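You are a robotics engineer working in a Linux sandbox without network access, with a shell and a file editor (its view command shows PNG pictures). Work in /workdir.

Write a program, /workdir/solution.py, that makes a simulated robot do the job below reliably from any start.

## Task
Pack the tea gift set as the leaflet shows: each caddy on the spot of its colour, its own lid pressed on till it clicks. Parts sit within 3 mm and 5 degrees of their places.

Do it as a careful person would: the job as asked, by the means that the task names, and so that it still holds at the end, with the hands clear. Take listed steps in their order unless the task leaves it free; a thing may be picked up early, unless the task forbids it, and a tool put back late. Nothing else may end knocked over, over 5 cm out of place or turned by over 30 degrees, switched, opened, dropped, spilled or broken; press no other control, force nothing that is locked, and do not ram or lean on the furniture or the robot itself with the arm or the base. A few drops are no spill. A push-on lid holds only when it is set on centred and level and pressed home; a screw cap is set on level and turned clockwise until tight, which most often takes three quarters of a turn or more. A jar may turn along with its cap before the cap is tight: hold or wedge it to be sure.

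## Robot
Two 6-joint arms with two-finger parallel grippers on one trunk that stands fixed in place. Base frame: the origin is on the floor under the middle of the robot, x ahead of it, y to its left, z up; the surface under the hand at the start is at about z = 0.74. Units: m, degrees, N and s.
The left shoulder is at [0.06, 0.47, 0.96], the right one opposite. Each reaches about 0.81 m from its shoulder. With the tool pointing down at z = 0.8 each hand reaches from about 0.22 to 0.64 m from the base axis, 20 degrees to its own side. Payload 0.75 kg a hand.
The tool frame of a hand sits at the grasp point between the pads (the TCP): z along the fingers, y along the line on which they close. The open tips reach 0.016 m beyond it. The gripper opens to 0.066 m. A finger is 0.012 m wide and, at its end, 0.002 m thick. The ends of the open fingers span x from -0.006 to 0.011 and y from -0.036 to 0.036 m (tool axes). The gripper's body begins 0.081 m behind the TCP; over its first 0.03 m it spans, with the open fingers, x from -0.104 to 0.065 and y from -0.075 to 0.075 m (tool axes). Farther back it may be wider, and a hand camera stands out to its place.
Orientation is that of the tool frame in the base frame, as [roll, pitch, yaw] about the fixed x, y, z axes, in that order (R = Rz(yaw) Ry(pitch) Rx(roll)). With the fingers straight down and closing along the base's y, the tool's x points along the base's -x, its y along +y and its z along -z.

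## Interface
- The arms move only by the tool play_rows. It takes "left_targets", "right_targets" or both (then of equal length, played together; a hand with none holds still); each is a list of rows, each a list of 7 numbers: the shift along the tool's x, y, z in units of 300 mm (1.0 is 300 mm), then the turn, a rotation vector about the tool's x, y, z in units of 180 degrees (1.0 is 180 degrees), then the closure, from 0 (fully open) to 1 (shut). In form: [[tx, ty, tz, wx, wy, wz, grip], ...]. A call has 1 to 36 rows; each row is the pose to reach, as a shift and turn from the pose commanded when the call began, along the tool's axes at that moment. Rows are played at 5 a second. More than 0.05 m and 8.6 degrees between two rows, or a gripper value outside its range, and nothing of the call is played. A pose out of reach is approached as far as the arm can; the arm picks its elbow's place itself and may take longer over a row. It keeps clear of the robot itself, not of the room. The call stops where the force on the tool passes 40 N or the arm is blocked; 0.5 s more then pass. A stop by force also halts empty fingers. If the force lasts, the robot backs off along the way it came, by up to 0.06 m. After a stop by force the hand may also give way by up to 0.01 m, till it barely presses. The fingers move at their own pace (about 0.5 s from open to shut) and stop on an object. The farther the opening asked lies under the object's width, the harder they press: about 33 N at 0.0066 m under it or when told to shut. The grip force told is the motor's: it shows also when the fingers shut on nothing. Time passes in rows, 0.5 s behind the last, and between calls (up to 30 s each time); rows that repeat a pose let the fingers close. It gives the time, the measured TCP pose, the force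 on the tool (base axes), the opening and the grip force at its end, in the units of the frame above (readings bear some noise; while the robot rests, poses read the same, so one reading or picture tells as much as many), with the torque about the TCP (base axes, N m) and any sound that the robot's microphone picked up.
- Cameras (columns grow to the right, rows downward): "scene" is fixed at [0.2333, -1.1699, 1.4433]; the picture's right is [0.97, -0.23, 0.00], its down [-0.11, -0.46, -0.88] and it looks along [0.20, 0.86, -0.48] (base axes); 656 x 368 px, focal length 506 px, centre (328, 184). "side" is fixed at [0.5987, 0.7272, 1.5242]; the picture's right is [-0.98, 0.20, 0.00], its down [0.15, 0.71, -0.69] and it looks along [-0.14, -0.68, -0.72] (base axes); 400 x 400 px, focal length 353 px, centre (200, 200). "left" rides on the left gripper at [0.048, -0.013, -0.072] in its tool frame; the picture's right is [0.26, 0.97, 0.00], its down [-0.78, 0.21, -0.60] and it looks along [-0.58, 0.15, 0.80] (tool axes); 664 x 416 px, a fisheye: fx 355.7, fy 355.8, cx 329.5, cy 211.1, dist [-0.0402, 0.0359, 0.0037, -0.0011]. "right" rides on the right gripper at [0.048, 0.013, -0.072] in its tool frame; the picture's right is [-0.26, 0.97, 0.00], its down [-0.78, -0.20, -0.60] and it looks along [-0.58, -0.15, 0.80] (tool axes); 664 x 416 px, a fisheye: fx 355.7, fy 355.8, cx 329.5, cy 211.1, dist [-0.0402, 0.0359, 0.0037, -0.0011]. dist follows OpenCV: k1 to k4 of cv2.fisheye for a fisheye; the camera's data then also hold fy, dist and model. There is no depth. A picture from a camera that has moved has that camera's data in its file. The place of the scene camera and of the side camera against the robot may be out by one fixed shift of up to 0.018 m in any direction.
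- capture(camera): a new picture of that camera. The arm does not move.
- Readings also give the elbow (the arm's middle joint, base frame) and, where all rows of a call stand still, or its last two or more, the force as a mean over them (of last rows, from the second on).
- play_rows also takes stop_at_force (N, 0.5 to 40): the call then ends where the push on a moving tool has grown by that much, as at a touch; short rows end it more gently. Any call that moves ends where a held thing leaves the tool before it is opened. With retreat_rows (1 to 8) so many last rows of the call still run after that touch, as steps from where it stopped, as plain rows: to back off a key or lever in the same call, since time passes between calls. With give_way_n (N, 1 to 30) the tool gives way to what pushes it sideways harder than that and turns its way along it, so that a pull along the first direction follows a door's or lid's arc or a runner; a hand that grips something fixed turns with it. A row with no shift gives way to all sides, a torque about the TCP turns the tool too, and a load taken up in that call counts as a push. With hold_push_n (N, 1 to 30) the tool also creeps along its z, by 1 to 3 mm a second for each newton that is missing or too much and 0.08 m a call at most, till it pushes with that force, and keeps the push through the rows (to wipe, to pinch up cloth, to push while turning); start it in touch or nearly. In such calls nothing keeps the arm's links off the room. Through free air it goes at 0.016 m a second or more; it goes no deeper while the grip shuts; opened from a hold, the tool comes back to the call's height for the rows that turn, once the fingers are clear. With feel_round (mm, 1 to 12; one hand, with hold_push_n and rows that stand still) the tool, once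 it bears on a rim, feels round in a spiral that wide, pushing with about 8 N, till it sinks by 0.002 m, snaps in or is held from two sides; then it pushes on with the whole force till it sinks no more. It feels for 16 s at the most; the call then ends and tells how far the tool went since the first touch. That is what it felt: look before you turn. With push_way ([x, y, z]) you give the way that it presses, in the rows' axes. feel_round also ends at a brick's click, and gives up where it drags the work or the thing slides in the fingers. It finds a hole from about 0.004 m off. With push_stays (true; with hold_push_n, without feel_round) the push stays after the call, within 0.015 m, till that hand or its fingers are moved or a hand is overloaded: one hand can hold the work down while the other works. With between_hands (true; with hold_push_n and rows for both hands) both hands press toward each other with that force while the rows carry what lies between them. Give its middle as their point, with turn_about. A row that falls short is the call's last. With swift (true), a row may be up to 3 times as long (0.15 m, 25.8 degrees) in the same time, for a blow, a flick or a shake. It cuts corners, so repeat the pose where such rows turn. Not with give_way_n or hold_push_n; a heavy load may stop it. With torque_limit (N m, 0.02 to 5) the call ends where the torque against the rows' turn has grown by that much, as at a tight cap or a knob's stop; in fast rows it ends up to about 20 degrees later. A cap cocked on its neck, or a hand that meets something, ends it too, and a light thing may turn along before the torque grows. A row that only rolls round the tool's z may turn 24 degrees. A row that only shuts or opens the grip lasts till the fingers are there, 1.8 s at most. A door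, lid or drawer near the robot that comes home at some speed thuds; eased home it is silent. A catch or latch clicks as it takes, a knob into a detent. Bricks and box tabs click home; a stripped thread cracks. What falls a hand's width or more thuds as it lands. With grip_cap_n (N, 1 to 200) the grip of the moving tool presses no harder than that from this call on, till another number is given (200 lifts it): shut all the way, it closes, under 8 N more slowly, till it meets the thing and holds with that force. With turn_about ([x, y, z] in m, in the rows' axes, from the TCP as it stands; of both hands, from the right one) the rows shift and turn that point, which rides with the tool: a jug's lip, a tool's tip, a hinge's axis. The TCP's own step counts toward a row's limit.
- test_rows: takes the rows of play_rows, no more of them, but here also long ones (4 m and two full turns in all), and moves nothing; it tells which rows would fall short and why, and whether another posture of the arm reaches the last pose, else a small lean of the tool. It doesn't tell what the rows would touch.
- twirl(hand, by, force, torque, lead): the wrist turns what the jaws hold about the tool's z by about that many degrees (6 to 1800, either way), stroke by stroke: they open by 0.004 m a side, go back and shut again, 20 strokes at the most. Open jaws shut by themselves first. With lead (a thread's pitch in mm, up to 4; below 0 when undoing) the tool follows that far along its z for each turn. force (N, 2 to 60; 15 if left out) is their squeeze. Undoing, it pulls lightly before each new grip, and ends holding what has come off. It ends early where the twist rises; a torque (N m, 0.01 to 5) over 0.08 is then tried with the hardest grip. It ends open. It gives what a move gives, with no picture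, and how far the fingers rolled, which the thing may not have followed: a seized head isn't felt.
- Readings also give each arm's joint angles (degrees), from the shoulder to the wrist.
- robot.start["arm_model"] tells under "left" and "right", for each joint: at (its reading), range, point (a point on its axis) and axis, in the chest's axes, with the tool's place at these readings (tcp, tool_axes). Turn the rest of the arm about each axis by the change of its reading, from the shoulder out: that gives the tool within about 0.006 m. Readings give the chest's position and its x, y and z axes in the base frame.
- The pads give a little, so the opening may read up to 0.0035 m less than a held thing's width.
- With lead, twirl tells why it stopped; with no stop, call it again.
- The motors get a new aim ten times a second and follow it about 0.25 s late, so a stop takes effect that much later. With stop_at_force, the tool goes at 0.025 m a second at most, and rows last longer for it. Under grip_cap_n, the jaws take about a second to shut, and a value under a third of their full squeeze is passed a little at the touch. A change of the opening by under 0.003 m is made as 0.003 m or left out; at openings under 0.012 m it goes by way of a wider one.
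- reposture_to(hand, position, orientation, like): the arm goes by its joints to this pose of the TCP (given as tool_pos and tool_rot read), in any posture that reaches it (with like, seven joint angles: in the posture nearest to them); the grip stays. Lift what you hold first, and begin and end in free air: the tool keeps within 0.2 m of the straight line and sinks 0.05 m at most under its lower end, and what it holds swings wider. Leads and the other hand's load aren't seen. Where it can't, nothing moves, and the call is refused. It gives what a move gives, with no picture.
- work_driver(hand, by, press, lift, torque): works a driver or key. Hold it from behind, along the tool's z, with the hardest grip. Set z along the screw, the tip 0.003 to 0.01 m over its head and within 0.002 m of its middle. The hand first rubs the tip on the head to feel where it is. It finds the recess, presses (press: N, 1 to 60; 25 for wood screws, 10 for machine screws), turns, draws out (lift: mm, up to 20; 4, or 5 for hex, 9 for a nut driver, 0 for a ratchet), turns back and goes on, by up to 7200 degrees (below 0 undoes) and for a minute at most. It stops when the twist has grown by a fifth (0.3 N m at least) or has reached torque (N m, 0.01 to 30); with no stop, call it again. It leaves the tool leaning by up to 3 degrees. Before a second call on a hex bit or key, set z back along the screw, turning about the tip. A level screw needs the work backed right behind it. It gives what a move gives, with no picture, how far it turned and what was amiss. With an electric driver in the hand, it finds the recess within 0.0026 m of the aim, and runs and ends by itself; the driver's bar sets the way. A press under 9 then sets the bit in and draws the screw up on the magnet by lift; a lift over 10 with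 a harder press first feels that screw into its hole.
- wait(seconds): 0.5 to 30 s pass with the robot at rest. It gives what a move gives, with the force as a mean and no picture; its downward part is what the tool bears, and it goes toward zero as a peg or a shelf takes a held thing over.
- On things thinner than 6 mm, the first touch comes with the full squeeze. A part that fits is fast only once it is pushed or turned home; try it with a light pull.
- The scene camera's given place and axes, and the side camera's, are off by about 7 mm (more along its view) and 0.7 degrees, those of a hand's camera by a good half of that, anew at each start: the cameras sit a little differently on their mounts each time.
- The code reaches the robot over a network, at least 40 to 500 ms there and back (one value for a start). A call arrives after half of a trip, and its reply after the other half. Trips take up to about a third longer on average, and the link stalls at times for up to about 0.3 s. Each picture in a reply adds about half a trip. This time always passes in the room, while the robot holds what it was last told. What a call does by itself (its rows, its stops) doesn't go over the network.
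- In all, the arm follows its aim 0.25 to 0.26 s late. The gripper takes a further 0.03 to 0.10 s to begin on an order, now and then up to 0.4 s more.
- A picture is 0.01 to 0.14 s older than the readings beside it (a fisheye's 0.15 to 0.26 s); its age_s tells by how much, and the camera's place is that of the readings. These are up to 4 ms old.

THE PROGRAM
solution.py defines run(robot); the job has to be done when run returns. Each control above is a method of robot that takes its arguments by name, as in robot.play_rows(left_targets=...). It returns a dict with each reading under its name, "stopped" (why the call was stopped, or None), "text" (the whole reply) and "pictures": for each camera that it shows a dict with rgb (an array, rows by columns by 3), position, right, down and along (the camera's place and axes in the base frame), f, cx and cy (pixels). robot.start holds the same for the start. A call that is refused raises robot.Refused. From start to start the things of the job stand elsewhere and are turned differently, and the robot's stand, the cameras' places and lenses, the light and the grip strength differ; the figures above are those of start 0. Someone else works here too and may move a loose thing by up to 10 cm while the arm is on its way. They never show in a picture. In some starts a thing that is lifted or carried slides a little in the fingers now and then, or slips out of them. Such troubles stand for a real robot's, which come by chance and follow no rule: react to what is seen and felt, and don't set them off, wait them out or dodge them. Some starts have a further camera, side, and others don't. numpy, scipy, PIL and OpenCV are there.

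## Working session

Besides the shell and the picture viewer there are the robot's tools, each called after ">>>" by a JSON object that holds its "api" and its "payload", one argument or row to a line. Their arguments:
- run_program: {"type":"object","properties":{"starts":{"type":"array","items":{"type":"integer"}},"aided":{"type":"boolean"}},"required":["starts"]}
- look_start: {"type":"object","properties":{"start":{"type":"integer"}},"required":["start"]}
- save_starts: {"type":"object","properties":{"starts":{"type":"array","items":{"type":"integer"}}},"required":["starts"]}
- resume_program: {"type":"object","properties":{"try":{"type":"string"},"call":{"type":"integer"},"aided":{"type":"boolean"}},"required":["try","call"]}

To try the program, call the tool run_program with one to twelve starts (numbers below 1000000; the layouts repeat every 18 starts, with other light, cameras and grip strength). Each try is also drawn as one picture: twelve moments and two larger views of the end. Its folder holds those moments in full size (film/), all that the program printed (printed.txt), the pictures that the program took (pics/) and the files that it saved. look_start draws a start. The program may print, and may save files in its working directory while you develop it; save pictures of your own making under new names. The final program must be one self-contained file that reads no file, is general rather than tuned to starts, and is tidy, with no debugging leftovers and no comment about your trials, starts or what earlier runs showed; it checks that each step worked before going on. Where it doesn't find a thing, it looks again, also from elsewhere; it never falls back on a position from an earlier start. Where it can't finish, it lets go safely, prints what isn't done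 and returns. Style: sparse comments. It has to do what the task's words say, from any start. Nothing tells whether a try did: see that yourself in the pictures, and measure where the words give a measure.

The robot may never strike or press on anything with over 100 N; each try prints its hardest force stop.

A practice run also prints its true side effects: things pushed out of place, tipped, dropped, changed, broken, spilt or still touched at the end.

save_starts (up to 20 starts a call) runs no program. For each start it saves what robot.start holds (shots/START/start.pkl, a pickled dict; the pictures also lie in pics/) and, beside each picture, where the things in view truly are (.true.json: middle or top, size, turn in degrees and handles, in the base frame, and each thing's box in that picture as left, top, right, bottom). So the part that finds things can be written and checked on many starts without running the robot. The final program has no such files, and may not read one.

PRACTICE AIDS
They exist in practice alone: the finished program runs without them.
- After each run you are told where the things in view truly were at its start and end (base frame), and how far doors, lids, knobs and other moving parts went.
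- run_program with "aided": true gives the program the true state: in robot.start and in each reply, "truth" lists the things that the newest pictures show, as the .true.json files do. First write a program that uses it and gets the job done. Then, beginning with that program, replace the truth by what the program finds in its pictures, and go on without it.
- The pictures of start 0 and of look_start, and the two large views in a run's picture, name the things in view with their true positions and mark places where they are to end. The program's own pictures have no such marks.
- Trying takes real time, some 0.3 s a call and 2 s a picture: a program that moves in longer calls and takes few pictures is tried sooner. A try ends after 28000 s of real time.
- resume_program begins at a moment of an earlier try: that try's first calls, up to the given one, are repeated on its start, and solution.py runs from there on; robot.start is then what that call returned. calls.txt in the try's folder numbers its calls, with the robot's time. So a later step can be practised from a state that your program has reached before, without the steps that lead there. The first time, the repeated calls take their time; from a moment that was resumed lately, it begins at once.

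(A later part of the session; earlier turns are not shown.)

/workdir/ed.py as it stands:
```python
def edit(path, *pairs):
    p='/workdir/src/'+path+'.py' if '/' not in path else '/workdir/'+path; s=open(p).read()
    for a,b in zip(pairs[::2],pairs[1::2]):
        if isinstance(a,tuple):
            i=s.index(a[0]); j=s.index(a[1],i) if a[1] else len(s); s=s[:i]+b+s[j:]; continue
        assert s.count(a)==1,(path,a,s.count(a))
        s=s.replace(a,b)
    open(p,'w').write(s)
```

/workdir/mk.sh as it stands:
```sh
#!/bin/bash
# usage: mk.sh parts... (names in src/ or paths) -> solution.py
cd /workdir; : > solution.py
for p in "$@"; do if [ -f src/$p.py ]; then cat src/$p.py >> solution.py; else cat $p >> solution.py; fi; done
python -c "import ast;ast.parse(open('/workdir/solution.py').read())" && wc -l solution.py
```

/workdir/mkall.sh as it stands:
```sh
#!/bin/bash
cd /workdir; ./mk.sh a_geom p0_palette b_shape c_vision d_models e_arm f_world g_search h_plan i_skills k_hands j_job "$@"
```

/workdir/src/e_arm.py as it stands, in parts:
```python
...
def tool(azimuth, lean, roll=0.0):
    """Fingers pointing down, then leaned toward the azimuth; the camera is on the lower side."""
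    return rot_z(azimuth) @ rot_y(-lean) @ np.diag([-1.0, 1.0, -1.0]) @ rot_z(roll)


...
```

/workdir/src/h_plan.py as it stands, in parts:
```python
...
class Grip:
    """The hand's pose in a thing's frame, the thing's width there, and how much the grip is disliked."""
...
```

```bash
cd /workdir && python - <<'EOF'
from ed import edit
edit('h_plan','''        grips += [Grip(tool(0, lean), (-14, 0, 25), width - 4, 3, False) for lean in (70, 90, 110) if not lid]''','''        grips += [Grip(tool(0, lean), (-14, 0, 25), width - 4, 3 + (lean != 90), False)
                  for lean in (90, 70, 110) if not lid]''')
EOF
cat src/k_hands.py
```

```text
# ---------------------------------------------------------------- picking and placing

def misplacement(thing, target):
    """How far a thing is from a place: across, in height at its highest end, and in degrees."""
    T = thing.world
    home = aligned(thing.kind, target.world, T)
    off = apply(T, thing.shape.middle) - apply(home, thing.shape.middle)
    size = thing.shape.high[:2]
    return norm(off[:2]), off[2] + np.abs(T[2, :2]) @ size * (not thing.kind.round), norm(gap(T, home)[3:]) / DEG


def pinched(kind, T):
    """A pose in the hand's frame after the closing fingers have centred the thing."""
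    if kind in HOLDERS or kind.round and abs(T[1, 2]) > 0.9:
        across, middle = T[:3, np.abs(T[1, :3]).argmax()], kind.shape.middle
        turn = swing(across, [0, np.sign(across[1]), 0])
        return pose(PAD + turn @ (apply(T, middle) - PAD) * [1, 0, 1], turn @ T[:3, :3]) @ pose(-middle)
    origin, axis = (T[:3, 3], T[:3, 2]) if kind.round else (apply(T, [0, 0, 0.1003]), T[:3, 0])
    grip, turn = origin + axis * (axis @ (PAD - origin)), swing(axis, axis * [1, 0, 1])
    return pose(grip * [1, 0, 1] + turn @ (T[:3, 3] - grip), turn @ T[:3, :3])


def slide_spread(kind, T, amount=1.0):
    """How a thing held at T may have slid and swung about the pads."""
    carry, stiff = carrying(T[:3, 3] - PAD), 0.4 if kind in HOLDERS else 1.5
    return amount ** 2 * carry @ spread(2, 0.3, 2, stiff, 4, stiff) @ carry.T


class Handler(Scout):
    """Picks things up and sets them down, watching them all the while."""

    def watch(self, arm, thing):
        """Looks at a loose thing; whatever has gone from its place is marked as lost."""
        if thing.kind.round and tilt_of(thing.T) < 45:
            self.loosen(thing, spread(1, 1, 0.1, 0.1, 0.1, 1))
        else:
            self.loosen(thing, rest_spread(self, thing.kind, thing.T, 1.5 if thing.kind.round else 0.4) / 2)
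        view = self.look(arm)
        if thing.share < 0.6:
            leeway = rest_spread(self, thing.kind, thing.T, 8) + thing.kind.round * spread(0, 0, 3, 7, 7, 0)
            least = 0.4 if over_tray(self.tray, thing.centre[:2]) else 0.65
            if self.better_fit(view, thing, [thing.T], lambda _: leeway, least) is not None:
                self.loosen(thing, leeway)
                self.learn(view)
        if thing.fallen and thing.share > 0.4 and (thing.kind in HOLDERS or thing.kind.family == "lid"):
            self.tell_top(view, thing)
        for other in self.things:
            near = other.kind in self.wanted and not other.packed and norm(other.centre - view.eye) < 0.25
            other.lost |= near and other.expected > 60 and other.share < 0.15
        thing.lost = thing.share < 0.4
        must(not any(other.lost for other in self.things if other.expected or other is thing), "something has moved")

    def tell_top(self, view, thing):
        """Only its notches show which way up a fallen divider is, and only the shade in its hollow a lid."""
        scene, turned = self.scene(view), Thing(thing.kind, upturned(thing.kind, thing.T))
        if thing.kind.round:
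            facing = unit(view.eye - thing.centre) @ thing.T[:3, 2]
            disc = DIRECTIONS * [0.02, 0.02, 0] + (facing > 0) * thing.kind.height * UP
            thing.doubts += facing * hollowness(view, apply(thing.T, disc), scene)
        else:
            edges = Edges(view, turned, [turned, *(other for other in scene if other is not thing)], 3)
            thing.doubts += edges.matched() - Edges(view, thing, scene, 3).matched()
        if thing.doubts > 0 and can_rest(thing.kind, turned.T):
            thing.T, thing.doubts = turned.T, -thing.doubts
            self.reset(thing, rest_spread(self, thing.kind, thing.T, 2))
            self.learn(view)

    def pick(self, thing, hop):
        arm, hold, top_way = hop.arm, inv(thing.T) @ hop.hand, thing.T[:3, 2]
        if thing.kind in HOLDERS and self.vantage(arm, thing):
            self.watch(arm, thing)
        top = apply(thing.T, thing.shape.skin(0.05))[:, 2].max()
        depth = max(0.012, (top - apply(hop.hand, TIP)[:, 2].min() + 5 * MM) / -hop.hand[2, 2])
        far = backed(hop.hand, min(depth + 0.03, 0.075))
        far[2, 3] += max(0.0, MAT_Z + 0.07 - apply(far, TIP)[:, 2].min())
        arm.grip = closure(OPEN if thing.kind.round else hop.opening + 0.015)
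        self.travel(arm, reachable(arm, far))
        self.confirm(thing, hop, hold, top_way)
        arm.grip, arm.low = closure(hop.opening), True
        must(arm.move(reachable(arm, backed(thing.T @ hold, min(depth, 0.05)))), "the approach was stopped")
        self.confirm(thing, hop, hold, top_way)
        must(arm.settle(thing.T @ hold, 1.3 * MM, 1.5 * MM), "the approach was stopped")
        must(norm(arm.miss(thing.T @ hold)) < 4 * MM, "the fingers met something")
        if hop.grip.by_edges:
            must(arm.press(backed(thing.T @ hold, -5 * MM), 2, PAD), "the approach was stopped")
        self.grasp(arm, thing, hop.grip.width)

    def lift(self, arm):
        rise = rise_for(arm.held.kind, over_tray(self.tray, arm.held.centre[:2]))
        must(arm.move(reachable(arm, shifted(arm.hand.T, rise * UP)), 0.012), "the lift was stopped")
        arm.low = False
        self.check_hold(arm)

    def confirm(self, thing, hop, hold, top_way):
        """Looks at the thing again and makes sure that the planned grip still suits it."""
        self.watch(hop.arm, thing)
        hand = thing.T @ hold
        room = Obstacles(self.standing(thing)).slack(hand, *hand_skin(hop.opening))
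        must(hop.arm.joints(hand) is not None and room > -1 * MM and thing.T[:3, 2] @ top_way > 0,
             f"the {thing.kind.name} needs another grip")

    def grasp(self, arm, thing, width):
        arm.jaws(width - 0.008)
        must(abs(arm.width - width) < min(6 * MM, 0.8 * width), f"the fingers missed the {thing.kind.name}")
        thing.T, thing.parent, thing.packed = pinched(thing.kind, inv(arm.hand.T) @ thing.world), arm.hand, False
        arm.held, arm.span = thing, arm.width
        self.reset(thing, slide_spread(thing.kind, thing.T, 0.4))

    def hand_over(self, giver, grips):
        """Passes the held thing to the other hand, which takes it in one of the grips."""
        thing, taker, obstacles = giver.held, giver.mate, Obstacles(self.standing())
        ways = itertools.islice(meetings(self, giver, thing, inv(thing.T), giver.width, grips), 8)
        T, grip, hold = next((way for way in ways if way_to(giver, way[0] @ inv(thing.T), obstacles)), [None] * 3)
        must(grip, f"the {thing.kind.name} can't be handed over")
        self.travel(giver, T @ inv(thing.T))
        self.loosen(thing, spread(2, 2, 2, 2, 2, 2))
        if self.vantage(taker, thing):
            self.check_hold(giver)
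        taker.grip = closure(opening_for(grip.width))
        self.go(taker, backed(thing.world @ hold, 0.065))
        taker.low = True
        for back in (0.035, 0):
            self.check_hold(giver)
            must(taker.settle(backed(thing.world @ hold, back), 1.5 * MM, 1.5 * MM), "the approach was stopped")
        self.grasp(taker, thing, grip.width)
        giver.held, giver.low, taker.low = None, True, False
        giver.jaws(opening_for(giver.width))
        self.withdraw(giver)
        self.loosen(thing, slide_spread(thing.kind, thing.T))
        self.check_hold(taker)
        return taker

    def check_hold(self, arm):
        """Sees how the thing now sits in the fingers, also with the other hand's camera if that is at hand."""
        thing, helper = arm.held, arm.mate
        must(arm.holds(), f"the {thing.kind.name} has slipped out")
        self.loosen(thing, slide_spread(thing.kind, thing.T, 0.15 if thing.kind.round else 0.3))
        for eye in [arm] + [helper] * (helper not in self.parked):
            view = self.look(eye)
            if eye is helper or thing.kind not in HOLDERS:
                self.follow_slide(arm, view)
                must(thing.share > 0.25, f"the {thing.kind.name} isn't seen in the hand")

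    def follow_slide(self, arm, view):
        thing = arm.held
        starts = [thing.T]
        if thing.share < 0.6:
            view.weigh()
            shifts = lattice((-0.02, -0.02), (0.021, 0.021), 0.004)
            slides = np.array([pose(PAD + [x, 0, z], rot_y(turn)) @ pose(-PAD) @ thing.T
                               for x, z in shifts for turn in range(-40, 41, 4)])
            starts.append(slides[agreement([view], thing.shape, arm.hand.T @ slides).argmax()])
        T = self.better_fit(view, thing, starts, lambda start: slide_spread(thing.kind, start, 2), 0.55)
        if T is not None:
            thing.T = T
            self.reset(thing, slide_spread(thing.kind, T, 0.5))
            self.learn(view)

    def over(self, arm, target, height):
        """The hand's pose that has its load at a height over the target."""
        thing = arm.held
        return shifted(aligned(thing.kind, target.world, thing.world), height * UP) @ inv(thing.T)

    def carry(self, arm, target, rise):
        """Brings the held thing over the target, in a stance from which it can be set down."""
        thing = arm.held
        for _ in range(3):
            obstacles, opening = Obstacles(self.standing()), opening_for(arm.width)
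            hand = stance(arm, thing.kind, target.world, inv(thing.T), opening, rise, obstacles, 1.5 * MM)[1]
            must(hand is not None, f"the {thing.kind.name} can't be set down in this grip")
            self.travel(arm, shifted(hand, rise * UP))
            if not thing.kind.round and arm.holds():
                self.vantage(arm.mate, thing)
            self.check_hold(arm)
            hand = self.over(arm, target, 0)
            if arm.joints(hand) is not None and obstacles.slack(hand, *hand_skin(opening)) > -2 * MM:
                return
        raise Trouble(f"the {thing.kind.name} keeps sliding")

    def line_up(self, arm, target, height, within):
        for slack in (1.3, 1.3, 1.5, 2):
            must(arm.settle(self.over(arm, target, height), within, 1.5 * MM), "the descent was stopped")
            self.check_hold(arm)
            if arm.miss(self.over(arm, target, height))[0] < slack * within:
                return
        raise Trouble(f"the {arm.held.kind.name} can't be lined up")

    def lowered(self, arm, target, height):
        """Like over, but keeping the fine turn of the wrist."""
        marks = arm.marks().mean(0)
        return shifted(arm.hand.T, apply(self.over(arm, target, height), marks) - apply(arm.hand.T, marks))

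    def set_down(self, arm, target, within):
        """Brings the held thing to a hair over the target: once it touches, the soft arm can't steer it."""
        must(arm.settle(self.over(arm, target, 2.1 * MM), within, 1.3 * MM), "the descent was stopped")

    def shift(self, arm, target):
        """Moves what has just been gripped a little way to the target, barely off the ground."""
        must(arm.settle(shifted(arm.hand.T, 3 * MM * UP), 3 * MM, 1.8 * MM), "the lift was stopped")
        self.set_down(arm, target, 0.6 * MM)

    def slot_in(self, arm, target, above, entered):
        thing = arm.held
        # Rubbing at the end far from the fingers, a divider would swing in them and wedge.
        side = np.sign((inv(target.world) @ arm.hand.T)[0, 3]) * (thing.kind in HOLDERS)
        nearer = Frame(pose([0.8 * MM * side, 0, 0]), target)
        entry, leeway = (nearer, 4 * MM) if thing.kind is SHORT else (target, 6 * MM)
        self.line_up(arm, entry, above, 0.9 * MM)
        must(arm.move(self.lowered(arm, entry, entered), 0.004, free=False), "the descent was stopped")
        self.jolt(0.4)
        self.check_hold(arm)
        must(misplacement(thing, target)[1] < entered + leeway, f"the {thing.kind.name} doesn't go in")
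        for force in (3, 6, 12):
            hand = self.over(arm, nearer, 0)
            if arm.joints(hand) is None:
                hand = self.lowered(arm, nearer, 0)
            must(arm.press(hand, force, thing.T[:3, 3]), "the descent was stopped")
            self.jolt(0.5)
            self.check_hold(arm)
            _, up, turn = misplacement(thing, target)
            arm.rest()
            if up < 3 * MM:
                return
            must(turn < 5, f"the {thing.kind.name} has caught on something")
        raise Trouble(f"the {thing.kind.name} jams")

    def press_on(self, arm, target):
        self.line_up(arm, target, 12.5 * MM, 0.8 * MM)
        lid, caddy, home = arm.held, target.parent, self.lowered(arm, target, 0)
        if caddy.share < 0.3:
            leeway = rest_spread(self, caddy.kind, caddy.T, 3)
            T = self.better_fit(self.look(arm), caddy, [caddy.T], lambda _: leeway, 0.4)
            if T is not None and norm(gap(T, caddy.T)[:3]) > 2.5 * MM:
                self.loosen(caddy, leeway)
                raise Trouble(f"the {caddy.kind.name} has been pushed aside")
        arm.sounds = ""
        for force in (12, 20, 27):
            if arm.clicked() or not arm.press(home, force, lid.T[:3, 3]):
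                break
        self.jolt(0.4)
        must(arm.clicked(), f"the {lid.kind.name} doesn't click")
        arm.rest()

    def place(self, arm, target, final):
        kind = arm.held.kind
        self.carry(arm, target, rise_for(kind, final))
        arm.low = True
        if final and kind.family == "lid":
            self.press_on(arm, target)
        elif kind in HOLDERS and tilt_of(target.world) < 5:
            self.slot_in(arm, target, *((0.035, 0.022) if final else (0.016, 0.005)))
        elif final and kind is COVER:
            self.slot_in(arm, target, 0.037, 0.022)
        else:
            self.line_up(arm, target, 6 * MM, 2.5 * MM)
            self.set_down(arm, target, 0.7 * MM if final else 3 * MM)

    def deliver(self, arm, target, final):
        """Brings the held thing home on the target, trying again as long as it stays in the hand."""
        for _ in range(2):
            try:
                return self.place(arm, target, final)
            except Trouble:
                self.recover(arm)
                if not arm.held:
                    raise
        self.place(arm, target, final)

    def set_aside(self, arm):
        """Stands the held thing where there is room, or failing that lays it down as it is."""
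        thing, obstacles = arm.held, Obstacles(self.standing())
        targets = resting_places(self, thing, arm)[:40]
        for k, T in enumerate(itertools.chain(targets, laid_poses(self, thing, obstacles))):
            if stance(arm, thing.kind, T, inv(thing.T), opening_for(arm.width), 0.03, obstacles)[1] is not None:
                self.deliver(arm, Frame(T), False)
                self.release(arm, Frame(T))
                thing.lost = thing.fallen = k >= len(targets)
                return
        raise Trouble(f"the {thing.kind.name} can't be put down")

    def let_go(self, arm, target):
        thing, T = arm.held, arm.held.world
        arm.jaws(opening_for(arm.width + 2 * MM))
        thing.parent, arm.held = None, None
        thing.T = aligned(thing.kind, target.world, T)
        thing.T[:2, 3] = T[:2, 3]
        self.reset(thing, self.leeway(thing, 1.5 if tilt_of(T) < 45 else 5))

    def release(self, arm, target, within=np.inf):
        """Lets go and draws back; a thing that has come to stand off the target is shifted first."""
        thing, width, pads = arm.held, arm.width + 1 * MM, apply(inv(arm.held.T), PAD)
        self.let_go(arm, target)
        for _ in range(4 * (within < 1)):
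            self.look(arm)
            if thing.share < 0.45 or misplacement(thing, target)[0] < within:
                break
            arm.settle(shifted(arm.hand.T, apply(thing.T, pads) - apply(arm.hand.T, PAD)), 3.5 * MM, 2.5 * MM)
            self.grasp(arm, thing, width)
            self.shift(arm, target)
            self.let_go(arm, target)
            within += 0.2 * MM
        self.withdraw(arm)
        self.jolt(0.3)
        for eye in (arm, arm.mate):
            if eye not in self.parked:
                self.look(eye)

    def leeway(self, thing, across):
        """How far a thing may be from where it was let go; one that goes into slots may also have stuck."""
        if thing.kind.round:
            return rest_spread(self, thing.kind, thing.T, across)
        return spread(across, across, *[1.3 * across] * 3, 1)

    def withdraw(self, arm):
        must(arm.move(reachable(arm, backed(arm.hand.T, 0.05)), 0.012), "the hand can't draw back")
        arm.low = False

    def recover(self, arm):
        """After a trouble: gives up a lost load, and gets the hand and what it holds into free air."""
        if arm.held and not arm.holds():
            thing, arm.held = arm.held, None
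            thing.T, thing.parent, thing.lost, thing.fallen = thing.world, None, True, True
        if not arm.synced:
            self.jolt(3)
        if arm.low and arm.held:
            lowest = apply(arm.held.world, arm.held.shape.skin(0.05))[:, 2].min()
            rise = max(0.02, MAT_Z + FLOOR * MM + rise_for(arm.held.kind, True) - lowest)
            arm.settle(reachable(arm, shifted(arm.hand.T, rise * UP)), 6 * MM, 5 * MM)
        elif arm.low:
            arm.jaws(min(OPEN, arm.width + 0.016))
            self.withdraw(arm)
        arm.low = False
        arm.sync()

    def tidy(self):
        """Gets both hands empty and into free air."""
        for arm in self.arms:
            self.recover(arm)
            if arm.held:
                self.set_aside(arm)
```

```bash
cd /workdir && cat src/j_job.py src/i_skills.py
```

```text
# ---------------------------------------------------------------- the job

class Place(Frame):
    """Where a thing of a kind belongs, and the thing that was packed there."""

    def __init__(self, kind, parent, x, y, z, yaw=0):
        super().__init__(pose(np.multiply([x, y, z], MM), rot_z(yaw)), parent)
        self.kind, self.thing, self.failures = kind, None, 0

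    @property
    def filled(self):
        return self.thing is not None and self.thing.packed is self

    @property
    def allowed(self):
        """How far off the thing may sit."""
        return min(1.9 + 0.2 * self.failures, 2.7) * MM

    @property
    def occupied(self):
        """Whether the thing is packed here, or stands so near that it may pass."""
        thing = self.thing
        return self.filled or not (thing.packed or thing.lost) and misplacement(thing, self)[0] < self.allowed


class Packer(Handler):
    def __init__(self, robot):
        super().__init__(robot)
        self.steps = []

    def read_tray(self):
        """Lays out the leaflet's steps, each a list of places."""
        rows = [(1.5 - k) * PITCH for k in range(4)]
        caddies = [Place(CADDIES[colour], self.tray, ROW, y, FLOOR) for colour, y in zip(self.colours, rows)]
        self.steps = [[Place(LONG, self.tray, 0, 0, FLOOR, 90)],
                      [Place(SHORT, self.tray, 0, y, FLOOR) for y in (-PITCH, 0, PITCH)],
                      caddies,
                      [Place(LIDS[place.kind.colour], place, 0, 0, 47.5) for place in caddies],
                      [Place(CUP, self.tray, -ROW, y, FLOOR) for y in rows[::-1]],
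                      [Place(COVER, self.tray, 0, 0, FLOOR, 90)]]

    def unfilled(self):
        return [place for step in self.steps for place in step if not place.filled]

    def sits(self, thing, place):
        """Whether the thing is in its place; where that is in doubt, it is looked at again."""
        eyes = sorted(self.arms, key=lambda arm: norm(arm.shoulder - thing.centre))
        for eye in (None, *eyes):
            if eye and self.vantage(eye, thing):
                self.loosen(thing, self.leeway(thing, 3))
                self.look(eye)
            _, up, turn = misplacement(thing, place)
            if thing.share > 0.45 and abs(up) < 3 * MM and turn < 4:
                self.level(thing, place.world[2, 3])
                if misplacement(thing, place)[0] < place.allowed:
                    return True
        thing.lost = thing.share < 0.3
        return False

    def uncover(self):
        """A cover that lies loose on or by the tray is put back, so that the packed things can be seen."""
        for cover in self.all("cover"):
            near = norm(cover.centre - self.tray.centre) < 0.25 and norm(cover.T[:3, 3] - cover.origin[:3, 3]) > 0.05
            hop = near and not (cover.packed or cover.lost) and Routes(self, cover, cover.origin).best()
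            if hop:
                self.transfer(cover, hop, None)

    def audit(self):
        """Looks the packed things over; one that has left its place is loose again."""
        if any(thing.lost for thing in self.things):
            self.search()
        self.uncover()
        places = [place for step in self.steps for place in step if place.thing in self.things and place.occupied]
        # Once there are caddies round them, the dividers are mostly hidden, and they lock one another.
        places = [place for place in places if place.kind.round] or places
        doubtful = {place for place in places if not place.filled}
        for place in places:
            self.loosen(place.thing, place.kind.round * spread(1.1, 1.1, 0, 0, 0, 0))
        for eye in self.arms:
            if places and self.vantage(eye, self.tray):
                self.jolt(0.5)
                self.look(eye)
                doubtful |= {place for place in places if place.thing.expected > 25 and place.thing.share < 0.3}
        for place in places:
            if place in doubtful or misplacement(place.thing, place)[0] > place.allowed:
                place.thing.expected = place.thing.matched = 0
                place.thing.packed = self.sits(place.thing, place) and place
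                place.failures += not place.filled

    def close(self, arm, spot):
        """The held lid has clicked onto the spot's caddy: from now on they are one thing."""
        lid, caddy = arm.held, spot.thing
        self.things.remove(lid)
        self.wanted.update({lid.kind: 0, caddy.kind: 0, CLOSED[lid.kind.colour]: 1})
        caddy.kind = spot.kind = CLOSED[lid.kind.colour]
        caddy.T = inv(arm.hand.T) @ pose([*lid.world[:2, 3], caddy.T[2, 3]])
        caddy.shape, caddy.parent, caddy.packed, arm.held = caddy.kind.shape, arm.hand, False, caddy

    def transfer(self, thing, hop, target):
        """Takes the thing to the hop's end, or home on the target if one is given; gives the arm that holds it."""
        self.pick(thing, hop)
        nearly = target and thing.kind.family in ("caddy", "cup") and misplacement(thing, target)
        if nearly and norm(nearly[:2]) < 9 * MM and nearly[2] < 4:
            self.shift(hop.arm, target)
            return hop.arm
        self.lift(hop.arm)
        arm = self.hand_over(hop.arm, hop.onward) if hop.onward else hop.arm
        self.deliver(arm, target or Frame(hop.target), bool(target))
        if not target:
            self.release(arm, Frame(hop.target))
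        return arm

    def make_room(self, thing):
        """Moves a loose neighbour of the thing farther off; tells whether there was one."""
        around = 0.1 + thing.shape.radius
        for other in sorted(self.standing(thing), key=lambda other: norm(other.centre - thing.centre)):
            if other.kind.round and not other.packed and norm(other.centre - thing.centre) < around:
                places = sorted(free_places(self, other)[0], key=lambda place: norm(place - other.centre))
                for place in [place for place in places if norm(place - thing.centre) > around + 0.02][:12:4]:
                    hop = Routes(self, other, pose(place), 0, SPARE / 2).best()
                    if hop:
                        return self.transfer(other, hop, None)
        return False

    def first_in_line(self, loose, target):
        """The loose things in the order to try for a target; whatever lies on it has to come out first."""
        def distance(thing):
            return norm((thing.centre - target.world[:3, 3])[:2])

        on_it = [other for other in self.standing() if other.kind.round and not other.packed and distance(other) < 0.04]
        loose = [thing for thing in loose if thing in on_it or not on_it]
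        must(loose, "something else lies in the place")
        return sorted(loose, key=distance)

    def fetch(self, place):
        """Brings a thing home on the place, by way of others where the grip has to change; gives the arm."""
        kind = place.kind
        target = Frame(pose(place.T[:3, 3]), place.parent.thing) if kind.family == "lid" else place
        for _ in range(6):
            if any(thing.lost for thing in self.things) or kind in self.missing():
                self.search()
            loose = [thing for thing in self.things if thing.kind is kind and not (thing.packed or thing.lost)]
            place.failures += 2 * (not loose)
            must(loose, f"the {kind.name} is not to be seen")
            loose = self.first_in_line(loose, target)
            for thing, spare in itertools.product(loose, (SPARE, 6 * MM)):
                hop = Routes(self, thing, target.world, 0.2 * place.failures, spare).best()
                if hop:
                    arm = self.transfer(thing, hop, target if hop.final else None)
                    if hop.final:
                        return arm
                    break
            else:
                loose[0].lost = not self.make_room(loose[0])
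                must(not loose[0].lost, f"there is no way to pack the {kind.name}")
        raise Trouble(f"the {kind.name} doesn't get to its place")

    def pack(self, place):
        arm, kind = self.fetch(place), place.kind
        place.thing = arm.held
        if kind.family == "lid":
            place.thing.packed, place = place, place.parent
            self.close(arm, place)
        self.release(arm, place, 1.2 * MM if kind.round else np.inf)
        place.thing.packed = self.sits(place.thing, place) and place
        must(place.filled, f"the {place.kind.name} doesn't sit in its place")

    def work(self):
        try:
            self.survey()
        except Trouble:
            self.survey()
        self.read_tray()
        sure = True
        while self.unfilled():
            step = next(step for step in self.steps if not all(place.filled for place in step))
            # The place farthest from both shoulders is hardest to reach past its neighbours, so it comes first.
            place = min((place for place in step if not place.filled),
                        key=lambda place: (place.failures // 3, abs(place.world[1, 3])))
            try:
                self.tidy()
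                if not sure:
                    self.audit()
                    sure = True
                    continue
                self.pack(place)
                sure = [place.kind for place in self.unfilled()] != [COVER]
            except Trouble:
                place.failures, sure = place.failures + 1, False
                if place.failures > 7:
                    raise

    def finish(self):
        try:
            self.tidy()
            for arm in self.arms:
                self.park(arm)
        except Trouble as trouble:
            print("The hands may not be clear:", trouble)


def run(robot):
    packer = Packer(robot)
    try:
        packer.work()
    except Exception as trouble:
        undone = ", ".join(place.kind.name for place in packer.unfilled()) or "the whole set"
        print(f"Stopped: {trouble}. Not packed: {undone}.")
    packer.finish()


# ---------------------------------------------------------------- looking round

class Trouble(Exception):
    """A step that didn't work out and may be tried again."""


def must(condition, otherwise):
    if not condition:
        raise Trouble(otherwise)


WANTED = {COVER: 1, LONG: 1, SHORT: 3, **dict.fromkeys([*CADDIES.values(), *LIDS.values()], 1), CUP: 4}


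def coverage(view, points, bodies=(), steep=0.8):
    """How well the view shows points past the fingers and other bodies, from 0 to 1."""
    distance, rays = np.linalg.norm(points - view.eye, axis=1), unit(points - view.eye)
    clear = view.inside(view.project(points), 25) & (view.cast(rays, bodies)[0] > distance)
    return clear * np.minimum(0.33 / distance, 1) ** 2 * np.clip(-rays[:, 2] / steep, 0, 1) ** 2


class Scout(World):
    """Moves the hands through free air and finds the things with their cameras."""

    def __init__(self, robot):
        super().__init__(robot)
        self.parked, self.wanted, self.colours = set(), dict(WANTED), None
        self.first_views = {arm: self.view(arm, robot.start["pictures"][arm.side]) for arm in self.arms}

    @property
    def headroom(self):
        """A cover that has been dropped may have come to rest on other things."""
        return 0.07 * any(cover.lost for cover in self.all("cover"))

    @property
    def unseen(self):
        """The space in which the cover, the tallest thing, may be while its place isn't known."""
        return [Thing(UNSEEN, pose(self.headroom * UP))] * (COVER in self.missing())

    def look(self, arm):
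        view, tray = self.learn(self.view(arm)), self.tray
        if self.colours and tray.expected > 60 and tray.share < 0.6 and norm(tray.centre - view.eye) < 0.35:
            self.follow_tray(view)
        return view

    def follow_tray(self, view):
        """Seeks the tray round where it was; what is packed in it goes along."""
        tray, load = self.tray, [thing for thing in self.things if thing.packed]
        view.weigh()
        near = tray.T @ level_poses(lattice((-0.12, -0.12), (0.121, 0.121), 0.01), range(-30, 31, 5), 0)
        starts = [tray.T, sharpen([view], TRAY, near[agreement([view], tray.shape, near, 3).argmax()])]
        T = self.better_fit(view, tray, starts, lambda _: spread(8, 8, 0.01, 0.001, 0.001, 3), 0.6, load)
        if T is not None:
            move, distance = T @ inv(tray.T), norm(gap(T, tray.T)[:3])
            for thing in (tray, *load):
                thing.T = move @ thing.T
            self.jolt(2)
            self.learn(view)
            must(distance < 8 * MM, "the tray has moved")

    def obstacles(self, arm):
        other = arm.mate
        return Obstacles(self.standing() + self.unseen + other.body() + [other.held] * bool(other.held))

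    def travel(self, arm, T):
        self.park(arm.mate)
        self.go(arm, T)

    def go(self, arm, T):
        arm.sync()
        path = way_to(arm, T, self.obstacles(arm))
        must(path, f"the {arm.side} hand has no free way")
        self.parked.discard(arm)
        must(arm.follow(path, hold=3), f"the {arm.side} arm was stopped on its way")

    def park(self, arm):
        if arm not in self.parked:
            self.go(arm, pose(arm.shoulder + [0.25, 0, 0.05], tool(0, 0)))
            self.parked.add(arm)

    def reach(self, arm, T):
        """Goes to a viewpoint, if there is a way."""
        if T is None or not way_to(arm, T, Obstacles(self.standing() + self.unseen)):
            return False
        arm.grip = arm.grip if arm.held else 0.0
        self.travel(arm, T)
        return True

    def vantage(self, eye, thing):
        """Brings a hand's camera to where it sees the thing well, a flat one from the side; tells whether it could."""
        other = eye.mate
        if not other.held:
            self.park(other)
        obstacles, skin = self.obstacles(eye), hand_skin(OPEN)[0]
        points = apply(thing.world, RANDOM.permutation(thing.shape.skin(0.03))[:60])
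        screens = other.body() + [near for near in self.standing(thing) if norm(near.centre - thing.centre) < 0.12]

        def worth(T):
            view = self.first_views[eye].moved(T)
            toward = unit(thing.centre - view.eye)
            facing = -toward[2] if thing.kind.round or thing.kind is TRAY else abs(toward @ thing.world[:3, 1])
            seen = coverage(view, points + 3 * MM * UP, screens, 0.3).mean() * 0.27 / norm(thing.centre - view.eye)
            return seen * (0.3 + facing) - 0.1 * awkwardness(eye.joints(T))

        low, high = (0.22 if other.held else 0.17, -60, -10, -20), (0.36, 60, 45, 20)
        hands = [viewpoint(eye, thing.centre, *RANDOM.uniform(low, high), 0.1) for _ in range(90)]
        hands = [T for T in hands if T is not None and obstacles.slack(T, skin, np.full(len(skin), 0.025)) > 0
                 and eye.sign * (T[1, 3] - other.hand.T[1, 3]) > 0.1]
        for T in sorted(hands, key=worth, reverse=True)[:5]:
            if worth(T) > 0.05 and way_to(eye, T, obstacles):
                eye.grip = 0.0
                self.go(eye, T)
                return True
        return False

    def visit(self, arm, place, *how):
        return self.reach(arm, viewpoint(arm, np.array([*place[:2], MAT_Z]), *how))

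    def find_tray(self, arm):
        for place in ((0.55, -0.03), (0.55, -0.2), (0.55, 0.15), (0.42, -0.03)):
            if not self.visit(arm, place, 0.36, 10 * arm.sign):
                continue
            view = self.view(arm)
            view.weigh()
            found = sightings(self, TRAY, [view], 1, (0.35, -0.4), (0.8, 0.35))
            if not found or self.tray and np.any(np.abs(gap(found[0], self.tray.T)) > np.repeat([0.07, 15 * DEG], 3)):
                continue
            flat = pose([*found[0][:2, 3], MAT_Z], rot_z(heading(found[0][:, 0])))
            if self.tray is None:
                self.tray = self.add(TRAY, flat, spread(40, 40, 0.01, 0.001, 0.001, 5))
                self.mat = self.add(MAT, flat @ pose([-0.055, 0, 0]), spread(4, 4, 0.01, 0.001, 0.001, 0.5), self.tray)
                self.surroundings += [Thing(kind, pose(), self.mat) for kind in (TABLE, LEAFLET)]
            self.anchor(view, self.tray, found[0])
            self.learn(view)
            if self.tray.matched > 0.6 * self.tray.expected:
                return view
        raise Trouble("the tray is not to be seen")

    def calibrate(self, arm):
        """Learns the arm's errors from views of the tray in very different postures."""
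        self.fit_camera(self.first_views[arm])
        views = [self.find_tray(arm)]
        for aside, distance, turn, lean, roll in ((0, 0.27, -35, -5, 0), (0, 0.24, 35, 10, 0),
                                                  (0.03, 0.2, 0, 30, 20), (0.05, 0.17, -10, 0, -20)):
            if self.visit(arm, self.tray.centre + [0, arm.sign * aside, 0], distance, arm.sign * turn, lean, roll):
                views.append(self.look(arm))
        return views

    def sweep(self, arm, places, views=(), distance=0.31):
        """Takes further views till each place has been seen well about twice."""
        points = spatial(places, MAT_Z + 0.02)
        seen = sum((coverage(view, points) for view in views), np.zeros(len(points)))
        hands = [viewpoint(arm, target, distance, *RANDOM.uniform((-45, -25, -25), (45, 15, 25)), 0.14 + self.headroom)
                 for target in RANDOM.choice(points, 150)]
        hands = [T for T in hands if T is not None and awkwardness(arm.joints(T)) < 2]
        gains = np.array([coverage(self.first_views[arm].moved(T), points) for T in hands]).reshape(-1, len(points))
        chosen, taken_now = [], []
        while len(gains) and len(chosen) < 9:
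            worth = (np.sqrt(np.minimum(seen + gains, 1.8)) - np.sqrt(np.minimum(seen, 1.8))).sum(1)
            best = worth.argmax()
            if worth[best] < min(4, 0.05 * len(points)):
                break
            chosen.append((hands[best], arm.joints(hands[best])))
            seen += gains[best]
            gains[[norm(T[:3, 3] - hands[best][:3, 3]) < 0.07 for T in hands]] = 0
        while chosen:
            T, _ = chosen.pop(np.argmin([np.abs(q - arm.q).max() for _, q in chosen]))
            if self.reach(arm, T):
                taken_now.append(self.look(arm))
        return taken_now

    def area(self, arm):
        """The arm's half of the mat and of the table round it."""
        ys = sorted([-0.02 * arm.sign, 0.54 * arm.sign])
        return apply(self.mat.T, spatial(lattice((-0.2, ys[0]), (0.27, ys[1]), 0.03)))[:, :2]

    def spot_colours(self, views):
        """The colours of the tray's spots, from its left end on."""
        spots = apply(self.tray.T, [[ROW * MM, (1.5 - k) * PITCH * MM, FLOOR * MM] for k in range(4)])
        off = np.zeros((4, 4))
        for view in views:
            pixels = view.project(spots)
            seen = view.inside(pixels) & (view.cast(view.rays(pixels), [self.tray])[1] == MATERIAL["spot"])
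            misfits = misfit(tones(view.sample(pixels))[:, None], [MATERIAL[colour] for colour in COLOURS])
            off += seen[:, None] * np.minimum(misfits, 30)
        return [COLOURS[k] for k in min(itertools.permutations(range(4)), key=lambda order: off[range(4), order].sum())]

    def missing(self):
        counts = {kind: count - sum(thing.kind is kind and not thing.lost for thing in self.things)
                  for kind, count in self.wanted.items()}
        return {kind: count for kind, count in counts.items() if count > 0}

    def discover(self, views, low=ROOM[0], high=ROOM[1], tumbled=True):
        """Searches the views for all that is missing within a rectangle."""
        low = np.maximum(low, [self.mat.T[0, 3] + TABLE.shape.low[0], ROOM[0, 1]])
        for view in views:
            view.frame.parent.T = view.arm.true(view.q)
            view.weigh([thing for thing in self.standing() if view.shows(thing)])
        missing = self.missing()
        for kind, count in missing.items():
            for T in sightings(self, kind, views, count, low, np.maximum(high, low + 0.1), tumbled):
                lost = [thing for thing in self.things if thing.kind is kind and thing.lost]
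                thing = min(lost, key=lambda other: norm(other.T[:3, 3] - T[:3, 3]), default=None)
                cov = rest_spread(self, kind, T, 4)
                thing = thing or self.add(kind, T, cov)
                thing.T, thing.lost, thing.packed, thing.doubts = T, False, False, 0
                self.reset(thing, cov)
                if lacks_holder(self, kind, T):
                    self.add(HOLDERS[kind], T, cov)
                for view in views:
                    view.mask(thing)
        if self.missing() != missing:
            for view in views:
                self.learn(view)

    def survey(self):
        views = []
        for arm in self.arms:
            views += self.calibrate(arm)
            views += self.sweep(arm, self.area(arm), views)
        self.discover(views, tumbled=False)
        self.colours = self.spot_colours(views)
        self.tray.shape = tray_shape(self.colours)
        self.search()

    def search(self):
        """Looks for whatever is missing: first round where it last was, then everywhere."""
        for thing in self.things:
            if thing.lost:
                last = thing.centre[:2]
                arm = min(self.arms, key=lambda arm: norm(arm.shoulder[:2] - last))
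                near = lattice(last - 0.12, last + 0.121, 0.03)
                near = near[np.linalg.norm(near - last, axis=1) < 0.125]
                self.discover(self.sweep(arm, near, (), 0.26 + self.headroom), last - 0.17, last + 0.17)
        for arm in 2 * self.arms:
            if self.missing():
                self.discover(self.sweep(arm, self.area(arm)))
```

```bash
cd /workdir && sleep 560; cat t96.out | head -40
```

```text
(no output)
```

```bash
cd /workdir && sleep 200; cat t96.out | head -40; ./mkall.sh exp/log.py
```

```text
2633 solution.py
```

```bash
cd /workdir && sleep 240; cat t96.out | head -40; ps aux | grep t96 | head -3
```

```text
agent    18307  0.0  0.0   4320  2632 ?        S    16:12   0:00 grep t96
```

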